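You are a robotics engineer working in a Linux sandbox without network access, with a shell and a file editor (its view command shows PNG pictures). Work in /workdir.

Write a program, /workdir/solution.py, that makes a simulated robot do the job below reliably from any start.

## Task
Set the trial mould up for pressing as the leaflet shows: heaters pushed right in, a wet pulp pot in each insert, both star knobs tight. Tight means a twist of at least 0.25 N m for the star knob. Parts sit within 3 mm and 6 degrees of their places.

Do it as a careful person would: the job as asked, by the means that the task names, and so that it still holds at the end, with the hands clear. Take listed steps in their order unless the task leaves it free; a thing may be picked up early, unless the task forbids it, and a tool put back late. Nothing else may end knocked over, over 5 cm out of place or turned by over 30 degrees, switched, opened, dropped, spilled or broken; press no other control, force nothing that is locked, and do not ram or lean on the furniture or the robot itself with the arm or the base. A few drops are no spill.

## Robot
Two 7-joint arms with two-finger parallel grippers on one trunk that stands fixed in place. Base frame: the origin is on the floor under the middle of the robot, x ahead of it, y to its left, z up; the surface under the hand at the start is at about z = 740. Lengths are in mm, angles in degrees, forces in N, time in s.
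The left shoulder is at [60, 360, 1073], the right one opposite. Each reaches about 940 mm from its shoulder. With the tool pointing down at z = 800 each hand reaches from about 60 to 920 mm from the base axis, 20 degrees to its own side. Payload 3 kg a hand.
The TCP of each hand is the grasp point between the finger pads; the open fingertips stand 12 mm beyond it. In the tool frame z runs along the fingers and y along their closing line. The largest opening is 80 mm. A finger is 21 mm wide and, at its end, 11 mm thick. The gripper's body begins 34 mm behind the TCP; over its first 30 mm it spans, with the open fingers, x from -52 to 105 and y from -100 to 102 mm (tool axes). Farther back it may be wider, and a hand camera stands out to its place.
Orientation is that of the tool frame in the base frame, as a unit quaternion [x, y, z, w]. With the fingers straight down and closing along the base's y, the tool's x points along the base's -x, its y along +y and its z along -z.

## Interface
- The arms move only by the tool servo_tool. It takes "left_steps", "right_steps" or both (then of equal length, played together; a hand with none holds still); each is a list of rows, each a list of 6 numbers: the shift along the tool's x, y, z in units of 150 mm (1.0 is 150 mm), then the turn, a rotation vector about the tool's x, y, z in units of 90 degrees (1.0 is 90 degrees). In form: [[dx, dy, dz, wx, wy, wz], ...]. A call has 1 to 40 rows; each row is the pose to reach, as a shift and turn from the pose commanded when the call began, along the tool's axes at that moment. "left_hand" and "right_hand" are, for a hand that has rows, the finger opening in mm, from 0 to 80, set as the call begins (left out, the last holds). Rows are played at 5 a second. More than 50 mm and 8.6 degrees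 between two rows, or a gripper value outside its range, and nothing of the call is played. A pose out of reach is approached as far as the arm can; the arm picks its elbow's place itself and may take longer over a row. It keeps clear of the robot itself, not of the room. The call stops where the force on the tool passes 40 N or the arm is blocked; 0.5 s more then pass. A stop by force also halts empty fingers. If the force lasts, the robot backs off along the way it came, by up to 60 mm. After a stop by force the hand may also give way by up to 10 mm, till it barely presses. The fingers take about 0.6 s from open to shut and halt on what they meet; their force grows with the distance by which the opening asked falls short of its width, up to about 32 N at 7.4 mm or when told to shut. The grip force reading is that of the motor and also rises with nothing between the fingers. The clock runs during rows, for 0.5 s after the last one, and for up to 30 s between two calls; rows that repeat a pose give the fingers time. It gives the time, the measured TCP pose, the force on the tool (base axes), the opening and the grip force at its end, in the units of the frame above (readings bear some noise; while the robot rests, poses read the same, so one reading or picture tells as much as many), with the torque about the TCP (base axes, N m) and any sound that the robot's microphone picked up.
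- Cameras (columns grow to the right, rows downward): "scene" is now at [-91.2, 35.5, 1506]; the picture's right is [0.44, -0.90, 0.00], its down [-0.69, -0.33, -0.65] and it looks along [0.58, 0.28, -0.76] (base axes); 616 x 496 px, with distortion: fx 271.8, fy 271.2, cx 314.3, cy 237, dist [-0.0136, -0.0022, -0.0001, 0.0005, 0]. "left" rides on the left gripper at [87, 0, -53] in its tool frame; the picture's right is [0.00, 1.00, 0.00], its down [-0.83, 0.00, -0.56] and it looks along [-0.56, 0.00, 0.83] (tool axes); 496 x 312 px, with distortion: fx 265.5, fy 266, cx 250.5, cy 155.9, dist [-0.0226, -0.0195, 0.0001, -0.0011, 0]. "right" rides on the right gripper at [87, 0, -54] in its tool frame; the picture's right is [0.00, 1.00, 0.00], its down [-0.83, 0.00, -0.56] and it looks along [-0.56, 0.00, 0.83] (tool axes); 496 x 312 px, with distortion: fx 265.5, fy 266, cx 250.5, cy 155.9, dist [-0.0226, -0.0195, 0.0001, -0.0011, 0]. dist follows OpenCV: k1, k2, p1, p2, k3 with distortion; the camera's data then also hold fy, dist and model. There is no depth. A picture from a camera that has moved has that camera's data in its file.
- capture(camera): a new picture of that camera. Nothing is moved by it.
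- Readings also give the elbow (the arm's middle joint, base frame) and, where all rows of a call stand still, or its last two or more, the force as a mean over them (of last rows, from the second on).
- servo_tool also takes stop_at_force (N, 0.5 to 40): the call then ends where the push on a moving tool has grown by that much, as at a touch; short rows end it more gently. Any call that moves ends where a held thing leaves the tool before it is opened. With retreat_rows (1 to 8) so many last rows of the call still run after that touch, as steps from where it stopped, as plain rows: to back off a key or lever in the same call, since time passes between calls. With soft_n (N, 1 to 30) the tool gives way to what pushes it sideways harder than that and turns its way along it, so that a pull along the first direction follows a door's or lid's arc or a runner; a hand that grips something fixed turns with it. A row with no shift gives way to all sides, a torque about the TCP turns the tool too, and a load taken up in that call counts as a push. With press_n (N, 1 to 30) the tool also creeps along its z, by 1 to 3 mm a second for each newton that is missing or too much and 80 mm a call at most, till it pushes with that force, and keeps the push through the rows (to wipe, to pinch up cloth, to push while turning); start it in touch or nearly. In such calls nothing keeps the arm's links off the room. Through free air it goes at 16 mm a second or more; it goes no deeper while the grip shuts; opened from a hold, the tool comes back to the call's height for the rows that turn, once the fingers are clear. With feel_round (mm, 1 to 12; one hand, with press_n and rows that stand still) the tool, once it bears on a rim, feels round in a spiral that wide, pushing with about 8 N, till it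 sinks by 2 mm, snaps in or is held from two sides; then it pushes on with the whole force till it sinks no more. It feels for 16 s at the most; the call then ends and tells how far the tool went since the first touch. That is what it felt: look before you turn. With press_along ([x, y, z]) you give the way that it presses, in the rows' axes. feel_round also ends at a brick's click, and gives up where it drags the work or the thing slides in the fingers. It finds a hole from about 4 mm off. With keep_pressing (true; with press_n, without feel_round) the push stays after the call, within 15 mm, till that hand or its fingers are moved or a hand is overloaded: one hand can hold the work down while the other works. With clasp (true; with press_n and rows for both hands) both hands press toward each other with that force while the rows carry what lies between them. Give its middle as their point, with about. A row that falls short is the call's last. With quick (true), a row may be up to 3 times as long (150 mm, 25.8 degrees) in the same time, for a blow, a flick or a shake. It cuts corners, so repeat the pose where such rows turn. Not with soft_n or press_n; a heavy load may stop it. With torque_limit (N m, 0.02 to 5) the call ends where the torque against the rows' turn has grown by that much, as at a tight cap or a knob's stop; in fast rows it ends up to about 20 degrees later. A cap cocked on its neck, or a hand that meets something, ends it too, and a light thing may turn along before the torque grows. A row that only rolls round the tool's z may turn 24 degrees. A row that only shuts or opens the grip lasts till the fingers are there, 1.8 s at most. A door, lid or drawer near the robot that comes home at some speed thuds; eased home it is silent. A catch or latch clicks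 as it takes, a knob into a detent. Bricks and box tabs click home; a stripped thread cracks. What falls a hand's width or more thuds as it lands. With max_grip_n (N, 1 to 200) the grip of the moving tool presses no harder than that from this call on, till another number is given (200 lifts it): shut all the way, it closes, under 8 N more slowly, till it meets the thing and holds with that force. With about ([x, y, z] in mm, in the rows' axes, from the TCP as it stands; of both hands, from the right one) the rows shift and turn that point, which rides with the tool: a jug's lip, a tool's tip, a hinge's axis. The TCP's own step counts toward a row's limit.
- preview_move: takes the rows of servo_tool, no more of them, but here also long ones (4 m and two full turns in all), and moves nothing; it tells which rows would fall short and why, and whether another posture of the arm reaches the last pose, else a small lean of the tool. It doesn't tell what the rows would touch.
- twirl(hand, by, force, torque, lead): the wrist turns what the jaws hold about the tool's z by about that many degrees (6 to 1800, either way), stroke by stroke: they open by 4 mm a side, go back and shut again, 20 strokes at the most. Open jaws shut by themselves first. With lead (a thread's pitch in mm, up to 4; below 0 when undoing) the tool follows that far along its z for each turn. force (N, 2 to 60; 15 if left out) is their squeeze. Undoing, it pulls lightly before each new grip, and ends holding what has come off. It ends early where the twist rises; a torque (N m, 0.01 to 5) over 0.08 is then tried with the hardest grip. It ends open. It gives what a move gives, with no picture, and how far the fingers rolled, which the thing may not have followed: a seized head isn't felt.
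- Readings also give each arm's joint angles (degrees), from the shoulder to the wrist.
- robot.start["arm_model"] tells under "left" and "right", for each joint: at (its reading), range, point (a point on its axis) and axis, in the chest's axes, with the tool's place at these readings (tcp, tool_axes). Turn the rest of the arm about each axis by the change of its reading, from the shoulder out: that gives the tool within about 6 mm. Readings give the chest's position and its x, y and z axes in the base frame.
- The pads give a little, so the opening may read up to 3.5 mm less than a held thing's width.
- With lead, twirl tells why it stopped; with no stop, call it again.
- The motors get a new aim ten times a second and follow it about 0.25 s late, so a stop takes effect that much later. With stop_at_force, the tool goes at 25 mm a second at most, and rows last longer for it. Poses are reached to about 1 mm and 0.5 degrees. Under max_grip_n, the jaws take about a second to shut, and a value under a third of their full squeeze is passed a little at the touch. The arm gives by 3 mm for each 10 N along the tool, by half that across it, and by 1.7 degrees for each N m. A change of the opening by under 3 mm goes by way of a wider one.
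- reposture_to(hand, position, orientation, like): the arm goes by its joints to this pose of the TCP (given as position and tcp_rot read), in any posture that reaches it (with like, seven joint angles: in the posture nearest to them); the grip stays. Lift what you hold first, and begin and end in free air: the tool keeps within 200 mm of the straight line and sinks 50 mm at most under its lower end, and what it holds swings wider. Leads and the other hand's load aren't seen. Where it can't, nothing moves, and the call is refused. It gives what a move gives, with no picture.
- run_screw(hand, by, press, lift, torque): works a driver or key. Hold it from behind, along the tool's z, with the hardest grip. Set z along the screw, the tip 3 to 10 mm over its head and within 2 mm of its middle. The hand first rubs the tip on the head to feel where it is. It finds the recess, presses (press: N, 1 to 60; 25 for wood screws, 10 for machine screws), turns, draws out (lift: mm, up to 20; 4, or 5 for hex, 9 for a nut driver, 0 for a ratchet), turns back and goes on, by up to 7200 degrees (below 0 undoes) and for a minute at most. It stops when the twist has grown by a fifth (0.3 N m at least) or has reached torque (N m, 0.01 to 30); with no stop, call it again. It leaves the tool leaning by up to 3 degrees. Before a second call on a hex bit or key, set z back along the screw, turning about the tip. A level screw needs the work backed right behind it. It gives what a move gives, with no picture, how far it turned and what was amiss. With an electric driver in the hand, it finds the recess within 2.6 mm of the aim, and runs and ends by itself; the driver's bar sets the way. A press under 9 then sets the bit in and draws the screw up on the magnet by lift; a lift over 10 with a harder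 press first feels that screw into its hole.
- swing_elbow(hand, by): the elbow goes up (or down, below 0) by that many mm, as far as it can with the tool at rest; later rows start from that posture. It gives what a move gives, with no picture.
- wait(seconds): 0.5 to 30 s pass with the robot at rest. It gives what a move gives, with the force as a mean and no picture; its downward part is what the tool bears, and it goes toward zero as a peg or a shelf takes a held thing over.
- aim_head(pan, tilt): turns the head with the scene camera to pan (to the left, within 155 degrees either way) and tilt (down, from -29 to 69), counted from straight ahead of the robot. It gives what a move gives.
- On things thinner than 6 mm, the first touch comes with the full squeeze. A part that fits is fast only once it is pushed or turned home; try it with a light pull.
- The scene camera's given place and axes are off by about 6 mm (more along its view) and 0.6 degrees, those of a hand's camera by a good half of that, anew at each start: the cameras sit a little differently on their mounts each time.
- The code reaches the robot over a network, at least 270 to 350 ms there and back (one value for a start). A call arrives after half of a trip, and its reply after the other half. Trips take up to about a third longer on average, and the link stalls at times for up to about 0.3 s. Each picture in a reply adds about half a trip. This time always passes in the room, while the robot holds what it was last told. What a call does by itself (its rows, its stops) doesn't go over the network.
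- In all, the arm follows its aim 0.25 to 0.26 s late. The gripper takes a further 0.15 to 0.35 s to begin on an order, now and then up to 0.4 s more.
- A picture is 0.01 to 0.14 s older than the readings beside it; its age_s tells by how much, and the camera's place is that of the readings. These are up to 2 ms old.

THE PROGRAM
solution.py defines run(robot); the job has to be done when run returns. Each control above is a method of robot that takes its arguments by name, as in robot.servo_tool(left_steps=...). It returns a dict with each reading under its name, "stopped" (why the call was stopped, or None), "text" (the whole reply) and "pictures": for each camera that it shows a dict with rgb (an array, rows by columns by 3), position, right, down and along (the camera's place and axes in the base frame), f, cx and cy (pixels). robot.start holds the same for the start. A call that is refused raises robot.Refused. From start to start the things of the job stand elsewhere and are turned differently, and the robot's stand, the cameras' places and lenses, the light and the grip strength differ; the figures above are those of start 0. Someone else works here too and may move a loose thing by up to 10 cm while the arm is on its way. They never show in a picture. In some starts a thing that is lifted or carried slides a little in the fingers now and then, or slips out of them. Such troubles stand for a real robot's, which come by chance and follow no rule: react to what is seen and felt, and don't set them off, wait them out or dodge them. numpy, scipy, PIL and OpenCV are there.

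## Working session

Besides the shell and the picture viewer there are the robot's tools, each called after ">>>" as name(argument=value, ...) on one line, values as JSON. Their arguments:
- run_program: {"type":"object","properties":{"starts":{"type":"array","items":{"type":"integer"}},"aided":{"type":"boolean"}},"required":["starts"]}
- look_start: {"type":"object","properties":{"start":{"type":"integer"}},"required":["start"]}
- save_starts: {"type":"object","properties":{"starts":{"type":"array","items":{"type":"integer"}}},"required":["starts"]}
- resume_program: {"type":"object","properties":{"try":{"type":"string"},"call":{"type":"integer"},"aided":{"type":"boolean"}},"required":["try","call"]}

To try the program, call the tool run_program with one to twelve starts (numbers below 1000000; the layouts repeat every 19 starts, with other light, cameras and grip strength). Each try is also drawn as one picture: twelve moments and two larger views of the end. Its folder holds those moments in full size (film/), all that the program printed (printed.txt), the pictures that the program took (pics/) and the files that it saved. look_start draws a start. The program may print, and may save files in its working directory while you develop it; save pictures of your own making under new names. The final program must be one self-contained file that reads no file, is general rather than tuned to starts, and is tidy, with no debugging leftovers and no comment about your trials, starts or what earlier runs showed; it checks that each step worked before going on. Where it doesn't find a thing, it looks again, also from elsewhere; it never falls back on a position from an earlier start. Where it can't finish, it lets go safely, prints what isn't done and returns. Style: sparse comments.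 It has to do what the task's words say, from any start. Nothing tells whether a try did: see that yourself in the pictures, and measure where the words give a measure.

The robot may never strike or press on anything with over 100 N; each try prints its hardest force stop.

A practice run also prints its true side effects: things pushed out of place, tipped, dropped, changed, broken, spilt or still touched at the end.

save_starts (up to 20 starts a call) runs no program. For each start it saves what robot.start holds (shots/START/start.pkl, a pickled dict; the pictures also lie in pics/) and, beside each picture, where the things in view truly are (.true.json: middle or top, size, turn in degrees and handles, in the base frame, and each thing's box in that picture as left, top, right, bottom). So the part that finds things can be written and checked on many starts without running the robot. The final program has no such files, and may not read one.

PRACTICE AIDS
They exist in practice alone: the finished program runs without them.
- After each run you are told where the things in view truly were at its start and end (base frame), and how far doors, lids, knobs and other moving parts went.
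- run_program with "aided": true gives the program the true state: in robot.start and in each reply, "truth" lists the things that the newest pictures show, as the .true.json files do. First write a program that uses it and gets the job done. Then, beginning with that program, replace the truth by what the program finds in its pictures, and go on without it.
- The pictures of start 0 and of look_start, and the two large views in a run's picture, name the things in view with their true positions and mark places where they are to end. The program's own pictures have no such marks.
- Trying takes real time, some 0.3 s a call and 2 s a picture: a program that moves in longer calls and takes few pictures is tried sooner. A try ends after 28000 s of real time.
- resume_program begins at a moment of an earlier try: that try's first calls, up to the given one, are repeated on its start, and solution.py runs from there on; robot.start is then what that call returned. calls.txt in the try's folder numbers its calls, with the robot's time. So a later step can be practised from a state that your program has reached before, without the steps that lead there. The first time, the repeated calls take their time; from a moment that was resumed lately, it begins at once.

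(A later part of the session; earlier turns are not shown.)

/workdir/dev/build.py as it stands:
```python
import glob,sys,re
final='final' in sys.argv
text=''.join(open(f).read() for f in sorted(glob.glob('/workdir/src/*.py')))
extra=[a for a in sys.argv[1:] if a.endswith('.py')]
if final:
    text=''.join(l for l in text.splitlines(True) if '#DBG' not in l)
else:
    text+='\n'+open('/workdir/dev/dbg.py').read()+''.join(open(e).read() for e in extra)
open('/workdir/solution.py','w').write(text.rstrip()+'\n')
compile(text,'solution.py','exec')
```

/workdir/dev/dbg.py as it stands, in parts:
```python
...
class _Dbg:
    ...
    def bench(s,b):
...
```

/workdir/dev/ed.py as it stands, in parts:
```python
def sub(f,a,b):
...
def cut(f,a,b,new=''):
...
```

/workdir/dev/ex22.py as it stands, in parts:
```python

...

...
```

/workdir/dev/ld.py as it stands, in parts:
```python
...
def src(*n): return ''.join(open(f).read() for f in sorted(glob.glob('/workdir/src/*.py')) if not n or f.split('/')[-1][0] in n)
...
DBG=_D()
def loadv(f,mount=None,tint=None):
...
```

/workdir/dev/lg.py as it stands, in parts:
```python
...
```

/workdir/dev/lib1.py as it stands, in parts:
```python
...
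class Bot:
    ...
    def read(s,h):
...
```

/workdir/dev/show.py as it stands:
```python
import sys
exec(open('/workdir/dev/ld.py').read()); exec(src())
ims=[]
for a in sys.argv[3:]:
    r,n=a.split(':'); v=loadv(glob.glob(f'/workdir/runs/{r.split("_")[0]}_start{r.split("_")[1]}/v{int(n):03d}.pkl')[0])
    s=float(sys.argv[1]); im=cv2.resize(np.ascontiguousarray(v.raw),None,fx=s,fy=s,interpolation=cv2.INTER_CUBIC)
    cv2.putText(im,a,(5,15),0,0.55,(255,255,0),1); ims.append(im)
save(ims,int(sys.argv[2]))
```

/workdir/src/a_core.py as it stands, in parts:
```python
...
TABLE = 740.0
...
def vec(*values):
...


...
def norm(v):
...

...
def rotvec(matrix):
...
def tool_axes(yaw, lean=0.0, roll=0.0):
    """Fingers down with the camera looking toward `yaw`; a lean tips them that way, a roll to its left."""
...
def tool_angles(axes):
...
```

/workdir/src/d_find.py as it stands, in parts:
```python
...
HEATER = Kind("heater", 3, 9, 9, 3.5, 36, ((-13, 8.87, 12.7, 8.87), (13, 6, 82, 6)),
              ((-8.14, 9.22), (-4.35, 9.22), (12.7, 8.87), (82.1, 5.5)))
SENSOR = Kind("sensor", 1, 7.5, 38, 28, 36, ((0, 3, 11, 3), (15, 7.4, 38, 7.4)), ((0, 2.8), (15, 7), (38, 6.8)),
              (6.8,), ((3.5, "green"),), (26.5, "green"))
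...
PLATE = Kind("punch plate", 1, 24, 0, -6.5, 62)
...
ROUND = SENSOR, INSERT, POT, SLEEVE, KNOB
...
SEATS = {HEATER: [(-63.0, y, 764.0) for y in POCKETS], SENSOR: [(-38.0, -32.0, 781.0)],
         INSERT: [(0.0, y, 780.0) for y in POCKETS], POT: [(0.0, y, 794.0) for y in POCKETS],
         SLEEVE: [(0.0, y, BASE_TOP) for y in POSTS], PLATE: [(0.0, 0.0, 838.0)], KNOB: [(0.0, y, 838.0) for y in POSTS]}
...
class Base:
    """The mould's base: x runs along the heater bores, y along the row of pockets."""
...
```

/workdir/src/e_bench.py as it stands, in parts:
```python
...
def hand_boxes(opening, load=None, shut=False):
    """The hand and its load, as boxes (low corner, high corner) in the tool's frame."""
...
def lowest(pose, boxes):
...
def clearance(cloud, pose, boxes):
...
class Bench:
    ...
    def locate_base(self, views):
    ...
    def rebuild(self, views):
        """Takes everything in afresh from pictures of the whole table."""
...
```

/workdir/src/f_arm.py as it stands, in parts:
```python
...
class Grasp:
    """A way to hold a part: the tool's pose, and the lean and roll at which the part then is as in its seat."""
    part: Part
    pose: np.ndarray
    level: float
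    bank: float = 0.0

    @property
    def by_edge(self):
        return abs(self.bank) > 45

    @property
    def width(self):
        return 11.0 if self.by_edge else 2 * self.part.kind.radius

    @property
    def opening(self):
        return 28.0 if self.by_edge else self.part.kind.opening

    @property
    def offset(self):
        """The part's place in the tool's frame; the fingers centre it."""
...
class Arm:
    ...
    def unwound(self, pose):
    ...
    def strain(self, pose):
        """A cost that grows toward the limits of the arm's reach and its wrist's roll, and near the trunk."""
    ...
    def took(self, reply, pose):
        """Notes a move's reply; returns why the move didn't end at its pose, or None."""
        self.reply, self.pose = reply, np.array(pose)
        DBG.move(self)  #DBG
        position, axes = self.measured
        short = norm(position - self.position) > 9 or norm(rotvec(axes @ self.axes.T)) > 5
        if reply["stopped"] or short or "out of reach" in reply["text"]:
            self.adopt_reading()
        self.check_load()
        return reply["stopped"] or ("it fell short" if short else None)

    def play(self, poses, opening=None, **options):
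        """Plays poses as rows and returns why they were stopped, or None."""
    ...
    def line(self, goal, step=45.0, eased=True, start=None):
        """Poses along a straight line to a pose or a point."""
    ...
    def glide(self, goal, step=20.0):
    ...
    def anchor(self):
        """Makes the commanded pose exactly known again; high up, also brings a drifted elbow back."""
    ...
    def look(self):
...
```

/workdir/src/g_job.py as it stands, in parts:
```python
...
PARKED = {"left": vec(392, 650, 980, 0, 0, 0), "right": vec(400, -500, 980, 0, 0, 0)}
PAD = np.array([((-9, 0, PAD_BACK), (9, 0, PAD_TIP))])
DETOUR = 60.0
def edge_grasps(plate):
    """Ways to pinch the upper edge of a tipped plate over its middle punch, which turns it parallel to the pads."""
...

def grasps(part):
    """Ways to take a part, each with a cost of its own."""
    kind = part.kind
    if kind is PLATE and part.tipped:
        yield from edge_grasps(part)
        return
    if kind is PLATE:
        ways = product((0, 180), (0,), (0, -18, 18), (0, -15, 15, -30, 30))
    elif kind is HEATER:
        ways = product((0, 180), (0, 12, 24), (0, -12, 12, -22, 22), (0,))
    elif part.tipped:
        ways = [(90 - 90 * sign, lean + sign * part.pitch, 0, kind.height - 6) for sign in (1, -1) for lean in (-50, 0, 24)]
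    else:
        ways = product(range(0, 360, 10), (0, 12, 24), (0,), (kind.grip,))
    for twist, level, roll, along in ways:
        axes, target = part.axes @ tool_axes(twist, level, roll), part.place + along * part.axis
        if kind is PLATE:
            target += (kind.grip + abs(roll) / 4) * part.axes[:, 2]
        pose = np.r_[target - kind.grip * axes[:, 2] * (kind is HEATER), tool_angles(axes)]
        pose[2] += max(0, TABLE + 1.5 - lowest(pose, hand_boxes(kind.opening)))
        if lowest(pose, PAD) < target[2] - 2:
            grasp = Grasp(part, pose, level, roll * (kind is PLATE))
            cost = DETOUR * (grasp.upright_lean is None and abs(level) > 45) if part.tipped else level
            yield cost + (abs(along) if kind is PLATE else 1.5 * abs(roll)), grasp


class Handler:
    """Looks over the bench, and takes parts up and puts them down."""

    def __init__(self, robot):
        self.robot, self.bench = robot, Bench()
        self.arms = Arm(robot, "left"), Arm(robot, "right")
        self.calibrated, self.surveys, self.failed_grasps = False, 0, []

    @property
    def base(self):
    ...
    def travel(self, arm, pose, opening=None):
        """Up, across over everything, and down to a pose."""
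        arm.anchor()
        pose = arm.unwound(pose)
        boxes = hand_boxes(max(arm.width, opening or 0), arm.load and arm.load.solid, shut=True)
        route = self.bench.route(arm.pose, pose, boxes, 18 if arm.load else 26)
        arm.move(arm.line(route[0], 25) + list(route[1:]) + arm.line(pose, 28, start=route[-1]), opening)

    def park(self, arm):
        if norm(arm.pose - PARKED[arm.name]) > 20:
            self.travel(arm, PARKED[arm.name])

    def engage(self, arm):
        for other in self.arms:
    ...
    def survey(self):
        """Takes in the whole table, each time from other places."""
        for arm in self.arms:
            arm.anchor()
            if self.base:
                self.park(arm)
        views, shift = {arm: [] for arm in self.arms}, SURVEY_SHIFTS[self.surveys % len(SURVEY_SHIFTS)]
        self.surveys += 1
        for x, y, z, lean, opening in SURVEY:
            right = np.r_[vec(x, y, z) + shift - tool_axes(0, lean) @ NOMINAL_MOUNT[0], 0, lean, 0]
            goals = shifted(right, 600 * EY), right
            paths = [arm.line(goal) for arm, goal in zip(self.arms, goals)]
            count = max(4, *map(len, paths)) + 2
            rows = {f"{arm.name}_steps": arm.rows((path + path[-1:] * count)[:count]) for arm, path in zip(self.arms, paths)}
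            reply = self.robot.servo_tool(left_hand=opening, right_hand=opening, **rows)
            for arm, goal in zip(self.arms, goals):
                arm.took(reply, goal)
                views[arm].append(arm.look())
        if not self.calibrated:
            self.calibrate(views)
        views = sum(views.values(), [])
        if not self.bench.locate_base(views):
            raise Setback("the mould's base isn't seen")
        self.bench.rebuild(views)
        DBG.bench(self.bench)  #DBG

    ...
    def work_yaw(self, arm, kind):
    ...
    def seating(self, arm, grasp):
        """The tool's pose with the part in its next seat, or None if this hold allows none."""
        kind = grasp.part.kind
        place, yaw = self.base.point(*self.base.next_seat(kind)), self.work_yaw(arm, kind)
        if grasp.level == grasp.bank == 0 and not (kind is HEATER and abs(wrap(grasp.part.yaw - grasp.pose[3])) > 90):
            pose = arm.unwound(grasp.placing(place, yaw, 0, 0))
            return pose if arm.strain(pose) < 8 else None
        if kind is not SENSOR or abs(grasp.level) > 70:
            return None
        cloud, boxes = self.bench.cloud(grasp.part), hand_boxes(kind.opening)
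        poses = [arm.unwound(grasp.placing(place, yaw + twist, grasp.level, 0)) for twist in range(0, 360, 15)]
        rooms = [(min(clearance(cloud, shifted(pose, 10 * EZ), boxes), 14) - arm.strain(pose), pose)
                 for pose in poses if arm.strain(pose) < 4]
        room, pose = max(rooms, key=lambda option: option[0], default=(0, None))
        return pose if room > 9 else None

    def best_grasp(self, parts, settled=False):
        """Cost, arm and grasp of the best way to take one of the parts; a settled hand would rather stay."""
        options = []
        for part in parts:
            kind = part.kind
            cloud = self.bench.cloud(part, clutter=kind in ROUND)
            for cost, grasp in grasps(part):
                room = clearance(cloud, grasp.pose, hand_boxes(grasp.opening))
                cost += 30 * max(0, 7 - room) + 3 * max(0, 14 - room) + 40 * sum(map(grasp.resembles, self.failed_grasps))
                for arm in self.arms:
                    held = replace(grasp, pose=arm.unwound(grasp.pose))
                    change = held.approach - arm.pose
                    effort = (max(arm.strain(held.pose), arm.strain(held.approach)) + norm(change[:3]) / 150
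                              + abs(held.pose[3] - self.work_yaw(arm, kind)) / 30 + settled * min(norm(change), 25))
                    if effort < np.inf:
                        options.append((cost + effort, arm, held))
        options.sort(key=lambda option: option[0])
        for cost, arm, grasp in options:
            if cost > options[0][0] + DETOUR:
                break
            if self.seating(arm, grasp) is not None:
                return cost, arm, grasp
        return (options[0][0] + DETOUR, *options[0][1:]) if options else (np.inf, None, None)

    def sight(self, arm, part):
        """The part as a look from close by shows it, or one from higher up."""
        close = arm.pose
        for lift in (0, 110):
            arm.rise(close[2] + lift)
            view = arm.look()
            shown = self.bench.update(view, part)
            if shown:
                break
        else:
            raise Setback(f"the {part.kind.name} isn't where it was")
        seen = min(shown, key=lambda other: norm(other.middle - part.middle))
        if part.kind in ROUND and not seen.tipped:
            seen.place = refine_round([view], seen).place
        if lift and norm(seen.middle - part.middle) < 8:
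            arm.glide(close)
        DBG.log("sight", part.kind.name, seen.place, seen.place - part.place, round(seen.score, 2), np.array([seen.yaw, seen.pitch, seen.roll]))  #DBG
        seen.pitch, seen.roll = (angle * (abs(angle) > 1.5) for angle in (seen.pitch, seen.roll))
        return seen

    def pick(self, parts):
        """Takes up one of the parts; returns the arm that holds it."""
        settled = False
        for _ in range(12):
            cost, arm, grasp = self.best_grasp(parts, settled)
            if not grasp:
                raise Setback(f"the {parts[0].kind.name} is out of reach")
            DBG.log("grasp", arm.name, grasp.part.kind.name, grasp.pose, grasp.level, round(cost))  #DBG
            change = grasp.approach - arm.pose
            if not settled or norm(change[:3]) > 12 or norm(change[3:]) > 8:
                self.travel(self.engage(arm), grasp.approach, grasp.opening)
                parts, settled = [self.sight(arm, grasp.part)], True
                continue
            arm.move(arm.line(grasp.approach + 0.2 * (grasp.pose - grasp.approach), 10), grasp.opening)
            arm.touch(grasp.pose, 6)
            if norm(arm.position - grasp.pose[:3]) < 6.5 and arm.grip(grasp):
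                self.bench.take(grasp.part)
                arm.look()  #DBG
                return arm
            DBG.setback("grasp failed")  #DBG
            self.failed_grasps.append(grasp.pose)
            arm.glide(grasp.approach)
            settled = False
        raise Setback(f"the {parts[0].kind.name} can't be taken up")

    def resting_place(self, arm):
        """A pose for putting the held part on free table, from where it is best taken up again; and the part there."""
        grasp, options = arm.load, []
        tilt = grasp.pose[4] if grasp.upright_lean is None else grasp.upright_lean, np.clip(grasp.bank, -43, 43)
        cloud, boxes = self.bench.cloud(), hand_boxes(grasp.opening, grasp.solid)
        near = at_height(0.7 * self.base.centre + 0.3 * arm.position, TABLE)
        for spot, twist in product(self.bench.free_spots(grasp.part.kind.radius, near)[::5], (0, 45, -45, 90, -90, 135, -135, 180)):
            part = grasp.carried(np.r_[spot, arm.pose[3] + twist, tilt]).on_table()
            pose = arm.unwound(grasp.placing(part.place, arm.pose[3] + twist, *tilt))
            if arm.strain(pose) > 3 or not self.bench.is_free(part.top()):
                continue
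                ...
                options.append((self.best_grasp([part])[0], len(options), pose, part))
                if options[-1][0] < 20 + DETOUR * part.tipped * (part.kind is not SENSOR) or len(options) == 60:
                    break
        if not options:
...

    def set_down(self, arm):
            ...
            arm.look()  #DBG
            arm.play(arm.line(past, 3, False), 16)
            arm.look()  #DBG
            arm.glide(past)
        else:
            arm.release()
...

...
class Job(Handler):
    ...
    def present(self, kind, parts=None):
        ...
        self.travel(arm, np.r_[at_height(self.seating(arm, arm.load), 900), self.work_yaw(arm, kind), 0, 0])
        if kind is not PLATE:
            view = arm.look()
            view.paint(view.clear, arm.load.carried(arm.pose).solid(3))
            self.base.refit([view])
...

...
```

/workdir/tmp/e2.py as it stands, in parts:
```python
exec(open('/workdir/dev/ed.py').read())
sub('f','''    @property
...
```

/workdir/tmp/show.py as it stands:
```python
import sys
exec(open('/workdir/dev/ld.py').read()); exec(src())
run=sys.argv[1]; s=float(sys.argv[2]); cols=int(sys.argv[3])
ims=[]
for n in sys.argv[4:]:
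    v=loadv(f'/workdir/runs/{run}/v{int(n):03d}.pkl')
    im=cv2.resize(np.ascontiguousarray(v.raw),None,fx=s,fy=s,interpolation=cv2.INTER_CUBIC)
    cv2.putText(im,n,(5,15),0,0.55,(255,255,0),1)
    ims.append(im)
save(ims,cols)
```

```bash
cd /workdir; grep -E "^  M [0-9.]+ r " runs/040_start58/log.txt | cut -c1-170 | head -30; python3 dev/show.py 1.3 2 040_58:77 040_58:103 040_58:104 040_58:100
```

```text
  M 2.4 r anchor<survey<advance<persist aim [ 522.8 -188.5 1017.8] 0 -0 0 d [ 0.8 -0.3 -0.7] r [ 0.  0. -0.] F [0.2, -0.3, -0.6] T [0.02, 0.01, -0.02] w 79.9 0.2 J [15, -
  M 5.2 r survey<advance<persist aim [ 391.9 -250.   977.2] 0 -34 0 d [-0.3 -0.1 -0.3] r [-0.   0.2  0.3] F [-0.7, 0.1, -0.1] T [-0.01, 0.02, 0.02] w 79.9 0.0 J [13, -6, 
  M 8.4 r survey<advance<persist aim [ 527.4 -250.   985.9] 0 -24 0 d [1.6 3.3 1.8] r [0.  0.1 0.2] F [0.1, 0.4, 0.1] T [-0.01, -0.02, 0.0] w 19.8 0.1 J [11, 8, 0, 118, 5
  M 11.6 r survey<advance<persist aim [ 651.1 -250.  1027.1] 0 -14 0 d [-1.3 -2.5 -2.3] r [ 0.1  0.3 -0.1] F [-0.3, -0.5, 0.2] T [-0.04, -0.01, 0.01] w 79.7 0.1 J [10, 20
  M 15.8 r survey<advance<persist aim [ 651.1   50.  1027.1] 0 -14 0 d [-1.  -0.2 -0.1] r [ 0.1  0.3 -0.2] F [0.9, -0.8, -0.3] T [-0.01, -0.04, 0.0] w 20.2 0.0 J [28, 45,
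  M 19.0 r survey<advance<persist aim [527.4  50.  985.9] 0 -24 0 d [-0.6  2.3  0.6] r [-0.1  0.  -0.1] F [0.8, 0.0, 0.7] T [-0.01, 0.0, 0.02] w 79.1 0.0 J [28, 30, 11, 8
  M 22.2 r survey<advance<persist aim [391.9  50.  977.2] 0 -34 0 d [-0.3  0.3 -2.5] r [-0.  -0.3  0.3] F [0.0, 0.6, 0.3] T [-0.01, -0.01, 0.01] w 19.7 0.0 J [29, 18, 15,
  M 58.8 r play<move<travel<park aim [ 400. -500.  980.] -0 0 0 d [-0.9 -0.1 -1.7] r [0.  0.  0.2] F [-0.4, 0.4, 0.4] T [-0.02, 0.0, 0.01] w 19.7 0.1 J [-3, -25, -20, 158
  M 535.6 r anchor<travel<pick<fetch aim [ 400. -500.  980.] -0 0 0 d [-1.1  0.1  0.4] r [0.  0.  0.2] F [0.0, 0.1, 0.0] T [0.0, 0.02, 0.0] w 19.7 0.0 J [-21, -24, -1, 15
  M 541.2 r play<move<travel<pick aim [ 739.1 -106.2  817. ] 80 12 0 d [1.3 0.3 2.7] r [-0.2  0.3 -0.1] F [0.9, 0.5, 0.7] T [0.01, 0.01, 0.01] w 44.5 0.0 J [1, 50, 22, 88
  M 543.4 r play<move<pick<fetch aim [ 740.3 -104.3  807.6] 80 12 0 d [ 0.3  2.3 -0.5] r [-0.2  0.3 -0. ] F [0.0, -0.3, 0.5] T [0.0, 0.01, 0.01] w 44.5 0.1 J [2, 51, 21, 
  M 546.0 r play<touch<pick<fetch aim [741.6 -96.5 770. ] 80 12 0 d [1.6 0.4 0.4] r [-0.2  0.3 -0.2] F [-0.3, 0.1, 0.7] T [0.01, 0.02, 0.02] w 44.5 0.0 J [3, 56, 20, 84, 
  M 548.4 r play<grip<pick<fetch aim [741.6 -96.5 770. ] 80 12 0 d [1.6 0.5 0.3] r [-0.2  0.3 -0.2] F [-0.5, 0.5, 0.4] T [0.03, 0.01, 0.01] w 23.4 37.0 J [3, 56, 20, 84, 
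  M 553.0 r play<move<travel<set_down aim [696.  -48.  788.2] 35 12 0 d [ 0.6  0.2 -1.1] r [-0.2 -0.1  0.5] F [-0.2, -0.3, -1.3] T [-0.02, -0.02, 0.01] w 23.4 36.9 J [20,
  M 555.5 r play<touch<set_down<fetch aim [696.  -48.  764.2] 35 12 0 d [1.5 1.5 6.2] r [-0.2  0.1 -0. ] F [0.5, -0.5, 0.0] T [0.0, 0.02, -0.01] w 23.4 37.1 J [20, 49, 6,
  M 557.4 r play<set_fingers<release<set_down aim [696.  -48.  770.4] 35 12 0 d [1.4 1.5 0. ] r [-0.2  0.1 -0. ] F [-0.1, 0.6, -0.2] T [0.02, 0.0, 0.04] w 44.8 0.1 J [20,
  M 559.0 r play<move<glide<set_down aim [689.9 -52.3 817.6] 35 12 0 d [ 0.6 -0.1  1.6] r [-0.3  0.  -0.2] F [0.6, -0.3, -0.2] T [0.01, 0.02, 0.0] w 44.8 0.1 J [19, 42, 7
  M 560.4 r anchor<travel<park<engage aim [689.9 -52.3 817.6] 35 12 0 d [ 0.1 -0.1 -0.3] r [-0.2  0.1 -0. ] F [-0.1, -0.6, 0.1] T [0.01, -0.01, -0.02] w 44.8 0.0 J [19, 4
  M 565.9 r play<move<travel<park aim [ 400. -500.  980.] -0 0 0 d [-3.6  2.6 -2.9] r [ 0.1 -0.2  0. ] F [-0.1, -0.6, -1.2] T [-0.01, -0.01, -0.01] w 44.8 0.1 J [-14, -25
  M 683.7 r play<move<travel<pick aim [ 574.8 -259.4  802. ] 90 0 0 d [-5.3  3.4  0.5] r [-0.2  0.  -0.3] F [0.1, 0.3, 0.4] T [0.01, 0.01, -0.01] w 55.9 0.0 J [4, 24, 7, 
  M 685.6 r play<move<pick<fetch aim [ 575.  -258.4  792.4] 90 0 0 d [-5.2  1.5  0.3] r [-0.2 -0.2  0.1] F [0.0, -0.2, -0.5] T [0.01, 0.0, -0.03] w 55.9 0.0 J [4, 26, 7, 
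  M 688.2 r play<touch<pick<fetch aim [ 575.  -258.4  754. ] 90 0 0 d [-4.1  1.7  0.2] r [-0.1 -0.2  0.1] F [0.3, -0.5, -0.1] T [0.02, -0.01, -0.02] w 55.9 0.1 J [4, 32, 
  M 690.2 r play<grip<pick<fetch aim [ 575.  -258.4  754. ] 90 0 0 d [-3.9  1.7  0.1] r [-0.  -0.3  0.1] F [-0.4, -0.4, 0.0] T [-0.01, 0.01, -0.01] w 36.0 37.2 J [4, 32, 
  M 696.6 r play<move<travel<present aim [604.3  92.9 900. ] 90 0 0 d [-5.5  2.5  1.8] r [-0.  -0.3  0.1] F [0.0, 0.3, -0.2] T [-0.05, 0.0, -0.02] w 36.0 37.0 J [30, 39, 
  M 698.5 r play<move<glide<present aim [604.4  92.6 870.1] 90 0 0 d [-5.1  1.1 -0.3] r [-0.2 -0.2  0.2] F [0.7, -0.1, 0.6] T [0.0, 0.03, -0.02] w 36.0 37.1 J [30, 41, 12
  M 700.9 r play<touch<fit_knob<advance aim [604.4  92.6 852.1] 90 0 0 d [-3.2  1.2  9.2] r [-0.2 -0.2  0.2] F [-0.3, 0.5, -0.3] T [0.0, 0.03, 0.01] w 36.0 37.0 J [30, 42
  M 738.1 r tighten<fit_knob<advance<persist aim [604.4  92.6 861.3] 90 0 0 d [-1.9  0.7 -2.2] r [0.2 0.2 9.7] F [0.0, -0.1, -0.2] T [-0.02, 0.02, -0.01] w 0.0 0.0 J [25,
  M 739.5 r play<move<glide<rise aim [602.5  93.3 900. ] 100 0 0 d [ 0.4 -2.7 -0.3] r [-0.1  0.1  0. ] F [0.2, -0.3, -0.4] T [0.0, 0.0, -0.01] w 0.0 0.0 J [24, 40, 19, 88
  M 740.6 r anchor<survey<advance<persist aim [602.5  93.3 900. ] 100 0 0 d [ 0.  -0.1 -0.5] r [-0. -0.  0.] F [0.5, -0.5, -0.3] T [0.0, 0.04, -0.02] w 0.0 0.1 J [25, 40,
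  M 747.0 r play<move<travel<park aim [ 400. -500.  980.] -0 0 0 d [-2.5 -2.6 -0.7] r [ 0.1 -0.1  0. ] F [-0.8, 0.4, 0.2] T [-0.04, 0.04, 0.02] w 0.0 0.0 J [-15, -24, -8,
```

View /workdir/tmp/m.png

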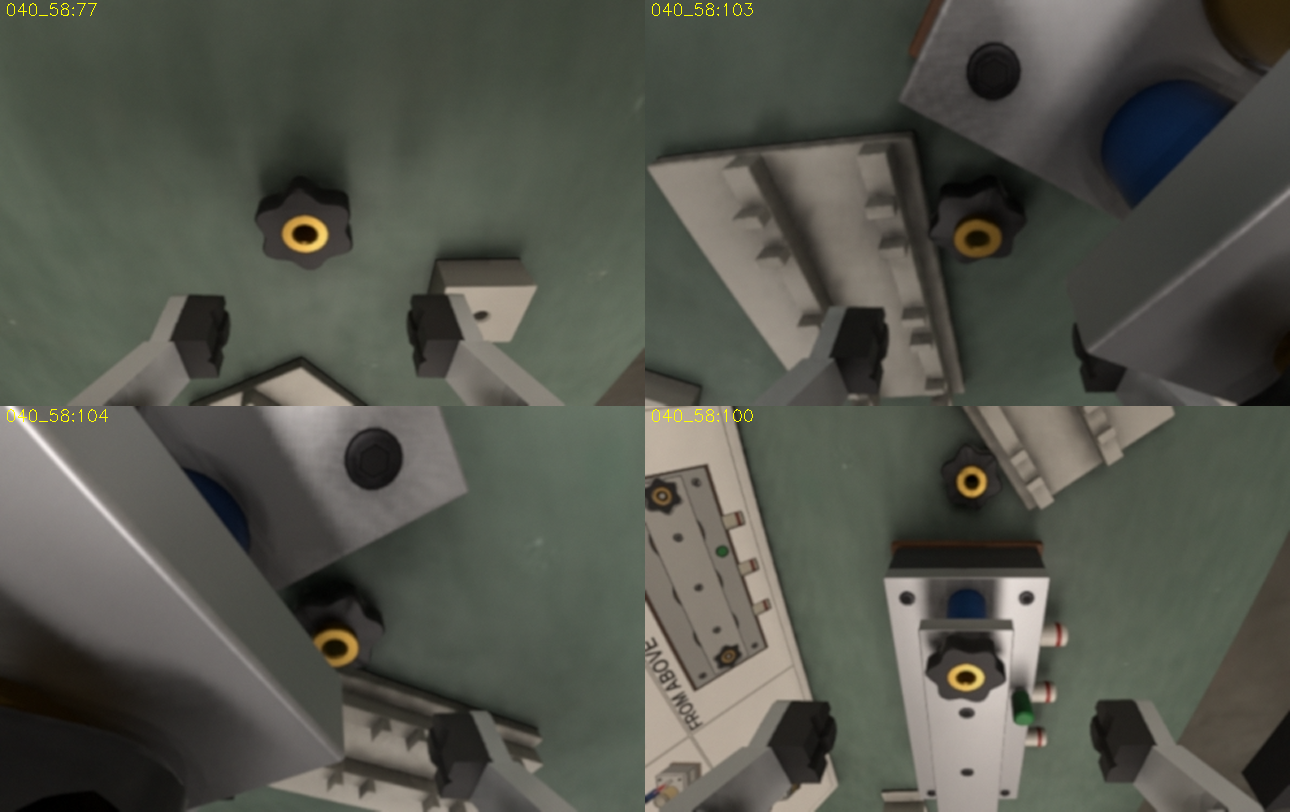

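```bash
cd /workdir; cat dev/ld.py dev/ed.py tmp/smoke.py; python3 dev/lg.py 040_start62 565 582 x | cut -c1-330; python3 dev/lg.py 040_start72 845 860 x | cut -c1-330
```

```text
import pickle,sys,glob,time
def src(*n): return ''.join(open(f).read() for f in sorted(glob.glob('/workdir/src/*.py')) if not n or f.split('/')[-1][0] in n)
class _D:
    def log(s,*a):
        if VERB: print(*a)
VERB=False
DBG=_D()
def loadv(f,mount=None,tint=None):
    d=pickle.load(open(f,'rb')); pic=dict(d['pic']); pic['rgb']=cv2.imdecode(np.frombuffer(pic['rgb'],np.uint8),1)[:,:,::-1]
    p,R=d['measured']; a,A=d['aim'][:2]; t=0.7 if d['anchored'] and norm(p-a)<4 else 1
    v=View(pic,a+t*(p-a),turn(t*rotvec(R@A.T))@A,d['width'],d['mount'] if mount is None else mount); v.d=d; v.truth=d['truth']; v.hand=d['hand']; v.raw=pic['rgb']; v.file=f
    if hasattr(v,'set_tint'): v.set_tint(d['tint'] if tint is None else tint)
    return v
def draw(v,P,s=3,col=(255,0,0),im=None):
    if im is None: im=cv2.resize(np.ascontiguousarray(v.raw),None,fx=s,fy=s,interpolation=cv2.INTER_CUBIC)
    for u in v.project(P): cv2.circle(im,tuple(np.round((np.clip(u,-99,999)+.5)*s*16-8).astype(int).tolist()),16,col,-1,cv2.LINE_AA,4)
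    return im
def save(ims,cols=2,out='/workdir/tmp/m.png'):
    H=max(i.shape[0] for i in ims); W=max(i.shape[1] for i in ims); M=np.zeros(((len(ims)+cols-1)//cols*H,cols*W,3),np.uint8)
    for k,im in enumerate(ims): M[k//cols*H:k//cols*H+im.shape[0],k%cols*W:k%cols*W+im.shape[1]]=im
    cv2.imwrite(out,M[:,:,::-1])
def survey(run,n=12):
    V=[loadv(f,NOMINAL_MOUNT) for f in sorted(glob.glob(f'/workdir/runs/{run}/v*.pkl'))[:n]]
    for h in('left','right'):
        W=[v for v in V if v.hand==h]; m=calibrate(W)
        for v in W: v.place(m)
        t=table_tint(W)
        for v in W: v.set_tint(t); v.mount=m; v.tint=t
    T=[]
    for v in V:
        for t in v.truth or []:
            if not any(t['name']==u['name'] and norm(vec(*t['centre'])-u['centre'])<6 for u in T): T.append(t)
    return V,T
def cached(run):
    import os
    f=f'/workdir/tmp/sv_{run}.pkl'
    if not os.path.exists(f): pickle.dump(survey(run),open(f,'wb'))
    return pickle.load(open(f,'rb'))
def sub(f,a,b):
    f='/workdir/src/'+{'a':'a_core','b':'b_view','c':'c_calib','d':'d_find','e':'e_bench','f':'f_arm','g':'g_job'}[f]+'.py'
    s=open(f).read(); assert s.count(a)==1,(f,a,s.count(a)); open(f,'w').write(s.replace(a,b))
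def cut(f,a,b,new=''):
    f='/workdir/src/'+{'a':'a_core','b':'b_view','c':'c_calib','d':'d_find','e':'e_bench','f':'f_arm','g':'g_job'}[f]+'.py'
    s=open(f).read(); assert s.count(a)==1,(f,a,s.count(a)); i=s.index(a); j=s.index(b,i+len(a)) if b else len(s); open(f,'w').write(s[:i]+new+s[j:])
import sys
exec(open('/workdir/dev/ld.py').read()); exec(src())
class R:
    class Refused(Exception): pass
    start={'left_position':[392,650,980],'left_tcp_rot':[0,1,0,0],'left_joint angles':[0]*7,'left_gripper_width':80,'right_position':[400,-500,980],'right_tcp_rot':[0,1,0,0],'right_joint angles':[0]*7,'right_gripper_width':80}
np.set_printoptions(precision=0,suppress=True,linewidth=200)
for run in sys.argv[1:]:
    V,T=survey(run)
    j=Job(R); t=time.time()
    j.bench.locate_base(V); j.bench.rebuild(V)
    print(run,'rebuild',round(time.time()-t,1),j.base.centre,len(j.bench.parts))
    for y in POCKETS:
        x, across, _ = (j.base.local(j.bench.clutter) - y * EY).T
        print(' jut',y,len(across[(x > LANE_START - 14) & (x < -88) & (abs(across) < 25)]),end='')
    print()
    for p in j.bench.parts:
        t=time.time(); c,arm,g=j.best_grasp([p])
        if c>12 or p.kind is PLATE:
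            print('  ',p.kind.name,p.place,round(p.yaw),round(p.pitch,1),round(p.roll,1),'cost',round(c),arm and arm.name,g and g.pose,g and g.level,round(time.time()-t,2))
        if g and c>=60 and not p.tipped:
            arm.load=g; keep=arm.pose; arm.pose=g.pose; j.bench.parts.remove(p); t=time.time()
            pose,q=j.resting_place(arm); print('      rest',pose,q.place,round(q.yaw),round(j.best_grasp([q])[0]),round(time.time()-t,1))
            j.bench.parts.insert(0,p); arm.load=None; arm.pose=keep
 M 565.4 l travel<set_down [472. 480. 810.4] -100 0 43 d [0.1 -0.2 -0.1] r [0. 0.2 0.2] F [0.1 -0.4 -4.3] T [0.04 0.06 -0.02] w 9.7 25.1 J [-114 68 62 147 -145 21 -32] 
 M 568.2 l touch<set_down<fetch [472. 480. 786.4] -100 0 43 d [0.3 -0.9 5.6] r [0.1 0.3 0.2] F [-0.4 0.0 -3.2] T [0.07 0.07 0.0] w 9.7 24.7 J [-113 70 60 145 -148 22 -32] ['row 10 : the force on the tool changed by as much as was asked; the commanded pose now l']
 M 569.4 l glide<set_down [472. 480. 786.] -100 0 43 d [0.5 -1. 5.8] r [0.1 -0.1 0.1] F [1.5 2.5 14.9] T [0.09 -0.01 0.07] w 9.7 25.3 J [-113 71 59 145 -148 22 -32] 
 P v067 plate [481.0 480.0 760.0] y80 t48
 M 572.8 l set_down<fetch<present [444.4 484.6 786.] -100 0 43 d [-0.5 -1.9 0.5] r [-0.1 -0.2 -0.2] F [-1.6 -0.5 1.1] T [0.0 -0.03 0.01] w 14.9 2.1 J [-117 70 58 148 -151 20 -32] 
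 P v068 plate [467.0 482.0 761.0] y81 t10
 M 575.0 l set_down<fetch<present [416.8 489.3 789.] -100 0 43 d [20.8 -3.9 -2.1] r [-0.2 -0. -0.] F [-3.6 1.3 4.4] T [0.07 0.02 -0.04] w 7.3 1.1 J [-118 69 57 148 -152 19 -32] ['row 4 : the held thing left the tool; the commanded pose is now the measured one']
 P v069 plate [471.0 481.0 760.0] y80 t2
 M 576.9 l glide<set_down [416.8 489.3 789.] -100 0 43 d [11.3 -3. -1.5] r [-0.4 -0. 0.1] F [-0.3 -0.3 0.9] T [0.01 0.0 -0.02] w 0.5 0.1 J [-119 68 57 149 -152 19 -32] ['row 2 : the held thing left the tool; the commanded pose is now the measured one']
SETBACK the left arm stopped: row 2 : the held thing left the tool; the commanded pose is now the measured one
 M 578.4 l glide<rise [428.1 486.3 837.5] -99 0 43 d [1.2 -0.1 -0.2] r [0.3 0. 0.] F [-0.2 0.3 -0.7] T [0.0 0.04 0.0] w 0.5 0.0 J [-123 60 65 153 -144 15 -32] 
 M 845.4 l travel<set_down [456. 432. 810.4] -105 0 43 d [-0.6 1.1 -0.8] r [0. -0.3 -0.] F [0.1 0.2 -5.0] T [-0.01 0.1 -0.01] w 9.7 23.1 J [-118 75 61 153 -143 26 -44] 
 M 848.2 l touch<set_down<fetch [456. 432. 786.4] -105 0 43 d [-0.9 0.3 7.] r [0.2 -0.3 0.1] F [-0.2 0.8 -3.1] T [0.06 0.07 -0.02] w 9.7 23.3 J [-117 78 58 151 -146 27 -44] ['row 10 : the force on the tool changed by as much as was asked; the commanded pose now l']
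 M 849.2 l glide<set_down [456. 432. 787.4] -105 0 43 d [-1. 0.3 5.8] r [0.1 -0.6 0.1] F [1.3 2.1 12.9] T [0.09 0.01 0.06] w 9.7 23.0 J [-117 78 58 151 -147 27 -44] 
 P v121 plate [464.0 430.0 761.0] y-105 t47
 M 853.2 l set_down<fetch<present [429. 439.3 787.4] -105 0 43 d [-0.8 -1.5 -0.3] r [0.1 -0.5 -0.1] F [-1.5 0.3 1.7] T [-0.01 -0.02 -0.02] w 14.9 2.6 J [-121 76 55 153 -149 24 -45] 
 P v122 plate [451.0 434.0 761.0] y-106 t10
 M 855.4 l set_down<fetch<present [401.9 446.5 790.4] -105 0 43 d [19.8 -4.8 -3.] r [0.1 -0.6 -0.1] F [0.0 -0.9 -0.3] T [0.04 0.03 -0.01] w 13.0 0.0 J [-122 75 55 154 -150 23 -45] ['row 5 : the held thing left the tool; the commanded pose is now the measured one']
 P v123 plate [451.0 434.0 760.0] y-105 t0
 M 857.2 l glide<set_down [401.9 446.5 790.4] -105 0 43 d [8.9 -2.7 -2.] r [-0. -0.2 -0.1] F [-0.5 -0.5 0.4] T [0.03 -0.01 0.03] w 0.2 0.0 J [-124 73 55 155 -150 22 -45] ['row 2 : the held thing left the tool; the commanded pose is now the measured one']
SETBACK the left arm stopped: row 2 : the held thing left the tool; the commanded pose is now the measured one
 M 858.6 l glide<rise [410.8 443.8 838.4] -105 -0 43 d [1.9 -0.7 -0.5] r [-0.1 0.1 0.1] F [-0.3 0.6 0.3] T [0.02 -0.02 0.05] w 0.2 0.0 J [-127 66 63 159 -141 19 -45] 
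```

```bash
cd /workdir; cp -r src old/src_040; cat > tmp/e.py <<'EOF'
exec(open('/workdir/dev/ed.py').read())
sub('f','''        short = norm(position - self.position) > 9 or norm(rotvec(axes @ self.axes.T)) > 5
''','''        short = norm(position - self.position) > 9 or norm(rotvec(axes @ self.axes.T)) > 5
        self.anchored &= norm(position - self.position) < 4.5
''')
sub('g','''            self.travel(arm, PARKED[arm.name])
''','''            self.travel(arm, PARKED[arm.name])
        arm.anchored = False  # Every stop of the other arm resets this one's commanded pose too.
''')
sub('g','''        for arm in self.arms:
            arm.anchor()
            if self.base:
                self.park(arm)
        views,''','''        for arm in self.arms:
            if self.base:
                self.park(arm)
            arm.anchor()
        views,''')
sub('g','''        if kind is not PLATE:
            view = arm.look()
''','''        arm.anchor()
        if kind is not PLATE:
            view = arm.look()
''')
cut('g','''def grasps(part):''','''class Handler:''','''def grasps(part):
    """Ways to take a part, each with a cost of its own."""
    kind = part.kind
    if kind is PLATE and part.tipped:
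        yield from edge_grasps(part)
        return
    if kind is PLATE:
        ways = product((0, 180), (0,), (0, -18, 18), (0, -15, 15, -30, 30))
    elif kind is HEATER:
        ways = product((0, 180), (0, 12, 24, -15, -30), (0, -12, 12, -22, 22), (0,))
    elif part.tipped:
        ways = [(90 - 90 * sign, lean + sign * part.pitch, 0, kind.height - 6) for sign in (1, -1) for lean in (-50, -25, 0, 24)]
    else:
        ways = product(range(0, 360, 10), (0, 12, 24, -15, -30, -45), (0,), (kind.grip, kind.grip + 7))
    for twist, level, roll, along in ways:
        axes, target = part.axes @ tool_axes(twist, level, roll), part.place + along * part.axis
        if kind is PLATE:
            target += (kind.grip + abs(roll) / 4) * part.axes[:, 2]
        pose = np.r_[target - kind.grip * axes[:, 2] * (kind is HEATER), tool_angles(axes)]
        pose[2] += max(0, TABLE + 1.5 - lowest(pose, hand_boxes(kind.opening)))
        if lowest(pose, PAD) > target[2] - 2:
            continue
        grasp = Grasp(part, pose, level, roll * (kind is PLATE))
        if kind is PLATE:
            yield abs(along), grasp
        elif kind is HEATER:
            yield abs(level) + 1.5 * abs(roll), grasp
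        elif part.tipped:
            yield DETOUR * (grasp.upright_lean is None), grasp
        else:
            yield abs(level) + 10 * (along - kind.grip), grasp


''')
cut('g','''    def best_grasp(self''','''    def sight(self''','''    def best_grasp(self, parts, settled=False):
        """Cost, arm and grasp of the best way to take one of the parts; a settled hand would rather stay."""
        best = np.inf, None, None
        for part in parts:
            cloud = self.bench.cloud(part, clutter=part.kind in ROUND)
            for cost, grasp in sorted(grasps(part), key=lambda option: option[0]):
                if cost > best[0]:
                    break
                room, above = (clearance(cloud, pose, hand_boxes(grasp.opening)) for pose in (grasp.pose, grasp.brink))
                cost += 30 * max(0, 7 - room) + 3 * max(0, 14 - room) + 40 * sum(map(grasp.resembles, self.failed_grasps))
                for arm in self.arms if above > 6 else ():
                    held = replace(grasp, pose=arm.unwound(grasp.pose))
                    change = held.approach - arm.pose
                    total = (cost + max(arm.strain(held.pose), arm.strain(held.approach)) + norm(change[:3]) / 150
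                             + abs(held.pose[3] - self.work_yaw(arm, part.kind)) / 30 + settled * min(norm(change), 25))
                    if total < best[0]:
                        total += DETOUR * (self.seating(arm, held) is None)
                    if total < best[0]:
                        best = total, arm, held
        return best

''')
sub('g','''arm.line(grasp.approach + 0.2 * (grasp.pose - grasp.approach), 10)''','''arm.line(grasp.brink, 10)''')
sub('f','''    @property
    def upright_lean(self):''','''    @property
    def brink(self):
        """From here on the hand feels its way."""
        return 0.8 * self.approach + 0.2 * self.pose

    @property
    def upright_lean(self):''')
sub('g','''            arm.play(arm.line(past, 3, False), 16)
            arm.look()  #DBG
            arm.glide(past)
''','''            for _ in range(2):
                arm.play(arm.line(past, 3, False), 18)
            arm.look()  #DBG
''')
EOF
python3 tmp/e.py
cat > tmp/t5.py <<'EOF'
import sys
exec(open('/workdir/dev/ld.py').read()); exec(src())
class R:
    class Refused(Exception): pass
    start={'left_position':[392,650,980],'left_tcp_rot':[0,1,0,0],'left_joint angles':[0]*7,'left_gripper_width':80,'right_position':[400,-500,980],'right_tcp_rot':[0,1,0,0],'right_joint angles':[0]*7,'right_gripper_width':80}
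np.set_printoptions(precision=0,suppress=True,linewidth=200)
V=[loadv(f'/workdir/runs/040_start58/v{n:03d}.pkl') for n in range(105,117)]
j=Job(R); j.bench.base=Base(vec(604,200,0),0); j.base.fitted=[(k,s) for k in SEATS for s in SEATS[k]][:-1]
print(j.bench.locate_base(V)); j.bench.rebuild(V)
for p in j.bench.parts:
    t=time.time(); c,arm,g=j.best_grasp([p]); print(p.kind.name,p.place,round(c),arm and arm.name,g and g.pose,g and g.level,round(time.time()-t,2), clearance(j.bench.cloud(p),g.pose,hand_boxes(g.opening)),clearance(j.bench.cloud(p,False),g.pose,hand_boxes(g.opening)))
EOF
python3 tmp/t5.py; python3 tmp/smoke.py 020_start20 023_start35 029_start34
```

```text
True
star knob [602.  23. 740.] 328 right [602.  23. 755.  90.  12.   0.] 12 3.35 0.0 11.970570439478017
020_start20 rebuild 27.9 [605. 200.   0.] 15
 jut -64.0 0 jut 0.0 0 jut 64.0 0
   heater [542. -73. 764.] 35 -0.0 0.0 cost 14 right [542. -73. 767.  35.   0.   0.] 0 0.02
   heater [508. -28. 764.] 35 0.0 0.0 cost 15 right [508. -28. 767.  35.  -0.  -0.] 0 0.02
   sleeve [740. -94. 740.] 0 0.0 0.0 cost 76 right [740. -94. 770.  80.  12.   0.] 12 1.69
      rest [648.  16. 770.  80.  12.   0.] [648.  16. 740.] 80 10 0.8
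   star knob [ 827. -119.  740.] 0 0.0 0.0 cost 97 right [ 827. -119.  757.   80.   24.    0.] 24 2.13
      rest [ 680. -160.  757.   80.   24.    0.] [ 680. -160.  740.] 80 1 0.6
   punch plate [611. 634. 766.] -82 -0.2 66.3 cost 62 left [627. 637. 790. -83.   0. -24.] 0 0.01
023_start35 rebuild 16.3 [505. 150.   0.] 15
 jut -64.0 0 jut 0.0 0 jut 64.0 0
   heater [ 337. -163.  764.] -10 0.0 0.0 cost 12 right [ 337. -163.  767.  -10.   -0.    0.] 0 0.02
   heater [ 350. -107.  764.] -13 0.0 0.0 cost 13 right [ 350. -107.  767.  -13.   -0.    0.] 0 0.02
   punch plate [617. 127. 779.] -88 0.4 0.2 cost 67 left [617. 127. 777. -88.  -0. -18.] 0 0.08
      rest [648. 464. 777. -88.   0. -18.] [648. 464. 779.] -88 2 0.1
029_start34 rebuild 23.9 [505. 150.   0.] 15
 jut -64.0 0 jut 0.0 0 jut 64.0 0
   punch plate [659. 443. 765.] 75 0.1 65.3 cost 63 left [ 643.  447.  790. -105.    0.   25.] 0 0.01
```

```bash
cd /workdir; cat > tmp/e.py <<'EOF'
exec(open('/workdir/dev/ed.py').read())
sub('g','if kind is not SENSOR or abs(grasp.level) > 70:','if kind is not SENSOR or not -70 < grasp.level < 45:')
sub('g','20 + DETOUR * part.tipped * (part.kind is not SENSOR) or','25 + DETOUR * part.tipped or')
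sub('g','yield DETOUR * (grasp.upright_lean is None), grasp','yield DETOUR * (grasp.upright_lean is None) + abs(level) / 10, grasp')
EOF
python3 tmp/e.py; python3 dev/build.py dev/ex22.py; tail -3 runs/029_start35/calls.txt
```

```text
106 235.7 s servo_tool
107 236.0 s capture
108 236.5 s capture
```

>>> resume_program(try="029_start35", call=108, aided=true)

```text
start 35: the program crashed; ended at 230 s after 0 calls; force stops 0; side effects: none; picture: runs/041_start35/film.png
truly, at the start (base frame, mm): cartridge heater middle [399.0, -58.0, 764.0], turned -103.0 degrees; cavity insert middle [336.0, 330.0, 760.0], turned -113.0 degrees; wet pulp pot middle [463.0, 352.0, 756.0], turned -136.0 degrees; cartridge heater middle [385.0, -115.0, 764.0], turned -103.0 degrees; cavity insert middle [337.0, 440.0, 760.0], turned 22.0 degrees; wet pulp pot middle [476.0, 438.0, 756.0], turned -64.0 degrees; cartridge heater middle [372.0, -171.0, 764.0], turned -103.0 degrees; cavity insert middle [476.0, 523.0, 760.0], turned 83.0 degrees; wet pulp pot middle [486.0, 650.0, 756.0], turned 76.0 degrees; heat sensor middle [438.0, -366.0, 759.0], turned -95.0 degrees; punch plate middle [618.0, 127.0, 760.0], turned -88.0 degrees; stop sleeve middle [676.0, -185.0, 758.0], turned 128.0 degrees; stop sleeve middle [555.0, -195.0, 758.0], turned -107.0 degrees; star knob middle [470.0, -309.0, 749.0], turned 104.0 degrees; star knob middle [616.0, -124.0, 749.0], turned -140.0 degrees; mould base middle [505.0, 150.0, 794.0], turned -90.0 degrees
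truly, at the end (base frame, mm): cartridge heater middle [399.0, -58.0, 764.0], turned -103.0 degrees; cavity insert middle [336.0, 330.0, 760.0], turned -113.0 degrees; wet pulp pot middle [463.0, 352.0, 756.0], turned -136.0 degrees; cartridge heater middle [385.0, -115.0, 764.0], turned -103.0 degrees; cavity insert middle [337.0, 440.0, 760.0], turned 22.0 degrees; wet pulp pot middle [476.0, 438.0, 756.0], turned -64.0 degrees; cartridge heater middle [372.0, -171.0, 764.0], turned -103.0 degrees; cavity insert middle [656.0, 397.0, 766.0], turned 151.0 degrees; wet pulp pot middle [721.0, 516.0, 758.0], turned -22.0 degrees; heat sensor middle [570.0, -289.0, 748.0], turned -100.0 degrees; punch plate middle [618.0, 127.0, 760.0], turned -88.0 degrees; stop sleeve middle [747.0, -241.0, 753.0], turned 60.0 degrees; stop sleeve middle [555.0, -195.0, 758.0], turned -107.0 degrees; star knob middle [470.0, -309.0, 749.0], turned 104.0 degrees; star knob middle [616.0, -124.0, 749.0], turned -140.0 degrees; mould base middle [505.0, 150.0, 794.0], turned -90.0 degrees
Traceback (most recent call last):
  File "solution.py", line 1784, in run
    job=Job(robot); job.survey()
  File "solution.py", line 1289, in __init__
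    self.arms = Arm(robot, "left"), Arm(robot, "right")
                ~~~^^^^^^^^^^^^^^^
  File "solution.py", line 1067, in __init__
    self.adopt_reading()
    ~~~~~~~~~~~~~~~~~~^^
  File "solution.py", line 1089, in adopt_reading
    position, axes = self.measured
                     ^^^^^^^^^^^^^
  File "solution.py", line 1074, in measured
    return vec(*self.reading("position")), Rotation.from_quat(self.reading("tcp_rot")).as_matrix()
                ~~~~~~~~~~~~^^^^^^^^^^^^
  File "solution.py", line 1070, in reading
    return self.reply[f"{self.name}_{key}"]
           ~~~~~~~~~~^^^^^^^^^^^^^^^^^^^^^^
KeyError: 'left_position'
```

```bash
cd /workdir; sed -i 's/    job=Job(robot); job.survey()/    robot.start=robot.wait(seconds=0.5); job=Job(robot); job.survey()/' dev/ex22.py; python3 dev/build.py dev/ex22.py
```

```text
(no output)
```

>>> resume_program(try="029_start35", call=108, aided=true)

```text
start 35: the program ran to its end; ended at 834 s after 236 calls; force stops 0; side effects: none; picture: runs/042_start35/film.png
truly, at the start (base frame, mm): cartridge heater middle [399.0, -58.0, 764.0], turned -103.0 degrees; cavity insert middle [336.0, 330.0, 760.0], turned -113.0 degrees; wet pulp pot middle [463.0, 352.0, 756.0], turned -136.0 degrees; cartridge heater middle [385.0, -115.0, 764.0], turned -103.0 degrees; cavity insert middle [337.0, 440.0, 760.0], turned 22.0 degrees; wet pulp pot middle [476.0, 438.0, 756.0], turned -64.0 degrees; cartridge heater middle [372.0, -171.0, 764.0], turned -103.0 degrees; cavity insert middle [476.0, 523.0, 760.0], turned 83.0 degrees; wet pulp pot middle [486.0, 650.0, 756.0], turned 76.0 degrees; heat sensor middle [438.0, -366.0, 759.0], turned -95.0 degrees; punch plate middle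 [618.0, 127.0, 760.0], turned -88.0 degrees; stop sleeve middle [676.0, -185.0, 758.0], turned 128.0 degrees; stop sleeve middle [555.0, -195.0, 758.0], turned -107.0 degrees; star knob middle [470.0, -309.0, 749.0], turned 104.0 degrees; star knob middle [616.0, -124.0, 749.0], turned -140.0 degrees; mould base middle [505.0, 150.0, 794.0], turned -90.0 degrees
truly, at the end (base frame, mm): cartridge heater middle [399.0, -58.0, 764.0], turned -103.0 degrees; cavity insert middle [336.0, 330.0, 760.0], turned -113.0 degrees; wet pulp pot middle [505.0, 86.0, 810.0], turned -136.0 degrees; cartridge heater middle [385.0, -115.0, 764.0], turned -103.0 degrees; cavity insert middle [337.0, 440.0, 760.0], turned 22.0 degrees; wet pulp pot middle [476.0, 438.0, 756.0], turned -64.0 degrees; cartridge heater middle [372.0, -171.0, 764.0], turned -103.0 degrees; cavity insert middle [505.0, 86.0, 800.0], turned 5.0 degrees; wet pulp pot middle [721.0, 516.0, 758.0], turned -22.0 degrees; heat sensor middle [466.0, 118.0, 800.0], turned -121.0 degrees; punch plate middle [618.0, 127.0, 760.0], turned -88.0 degrees; stop sleeve middle [505.0, 40.0, 810.0], turned 92.0 degrees; stop sleeve middle [555.0, -195.0, 758.0], turned -107.0 degrees; star knob middle [470.0, -309.0, 749.0], turned 104.0 degrees; star knob middle [616.0, -124.0, 749.0], turned -140.0 degrees; mould base middle [505.0, 150.0, 794.0], turned -90.0 degrees
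sensor None
insert None
477 SB the pot isn't where it was
669 SB the pot can't be taken up
pot None
sleeve None
```

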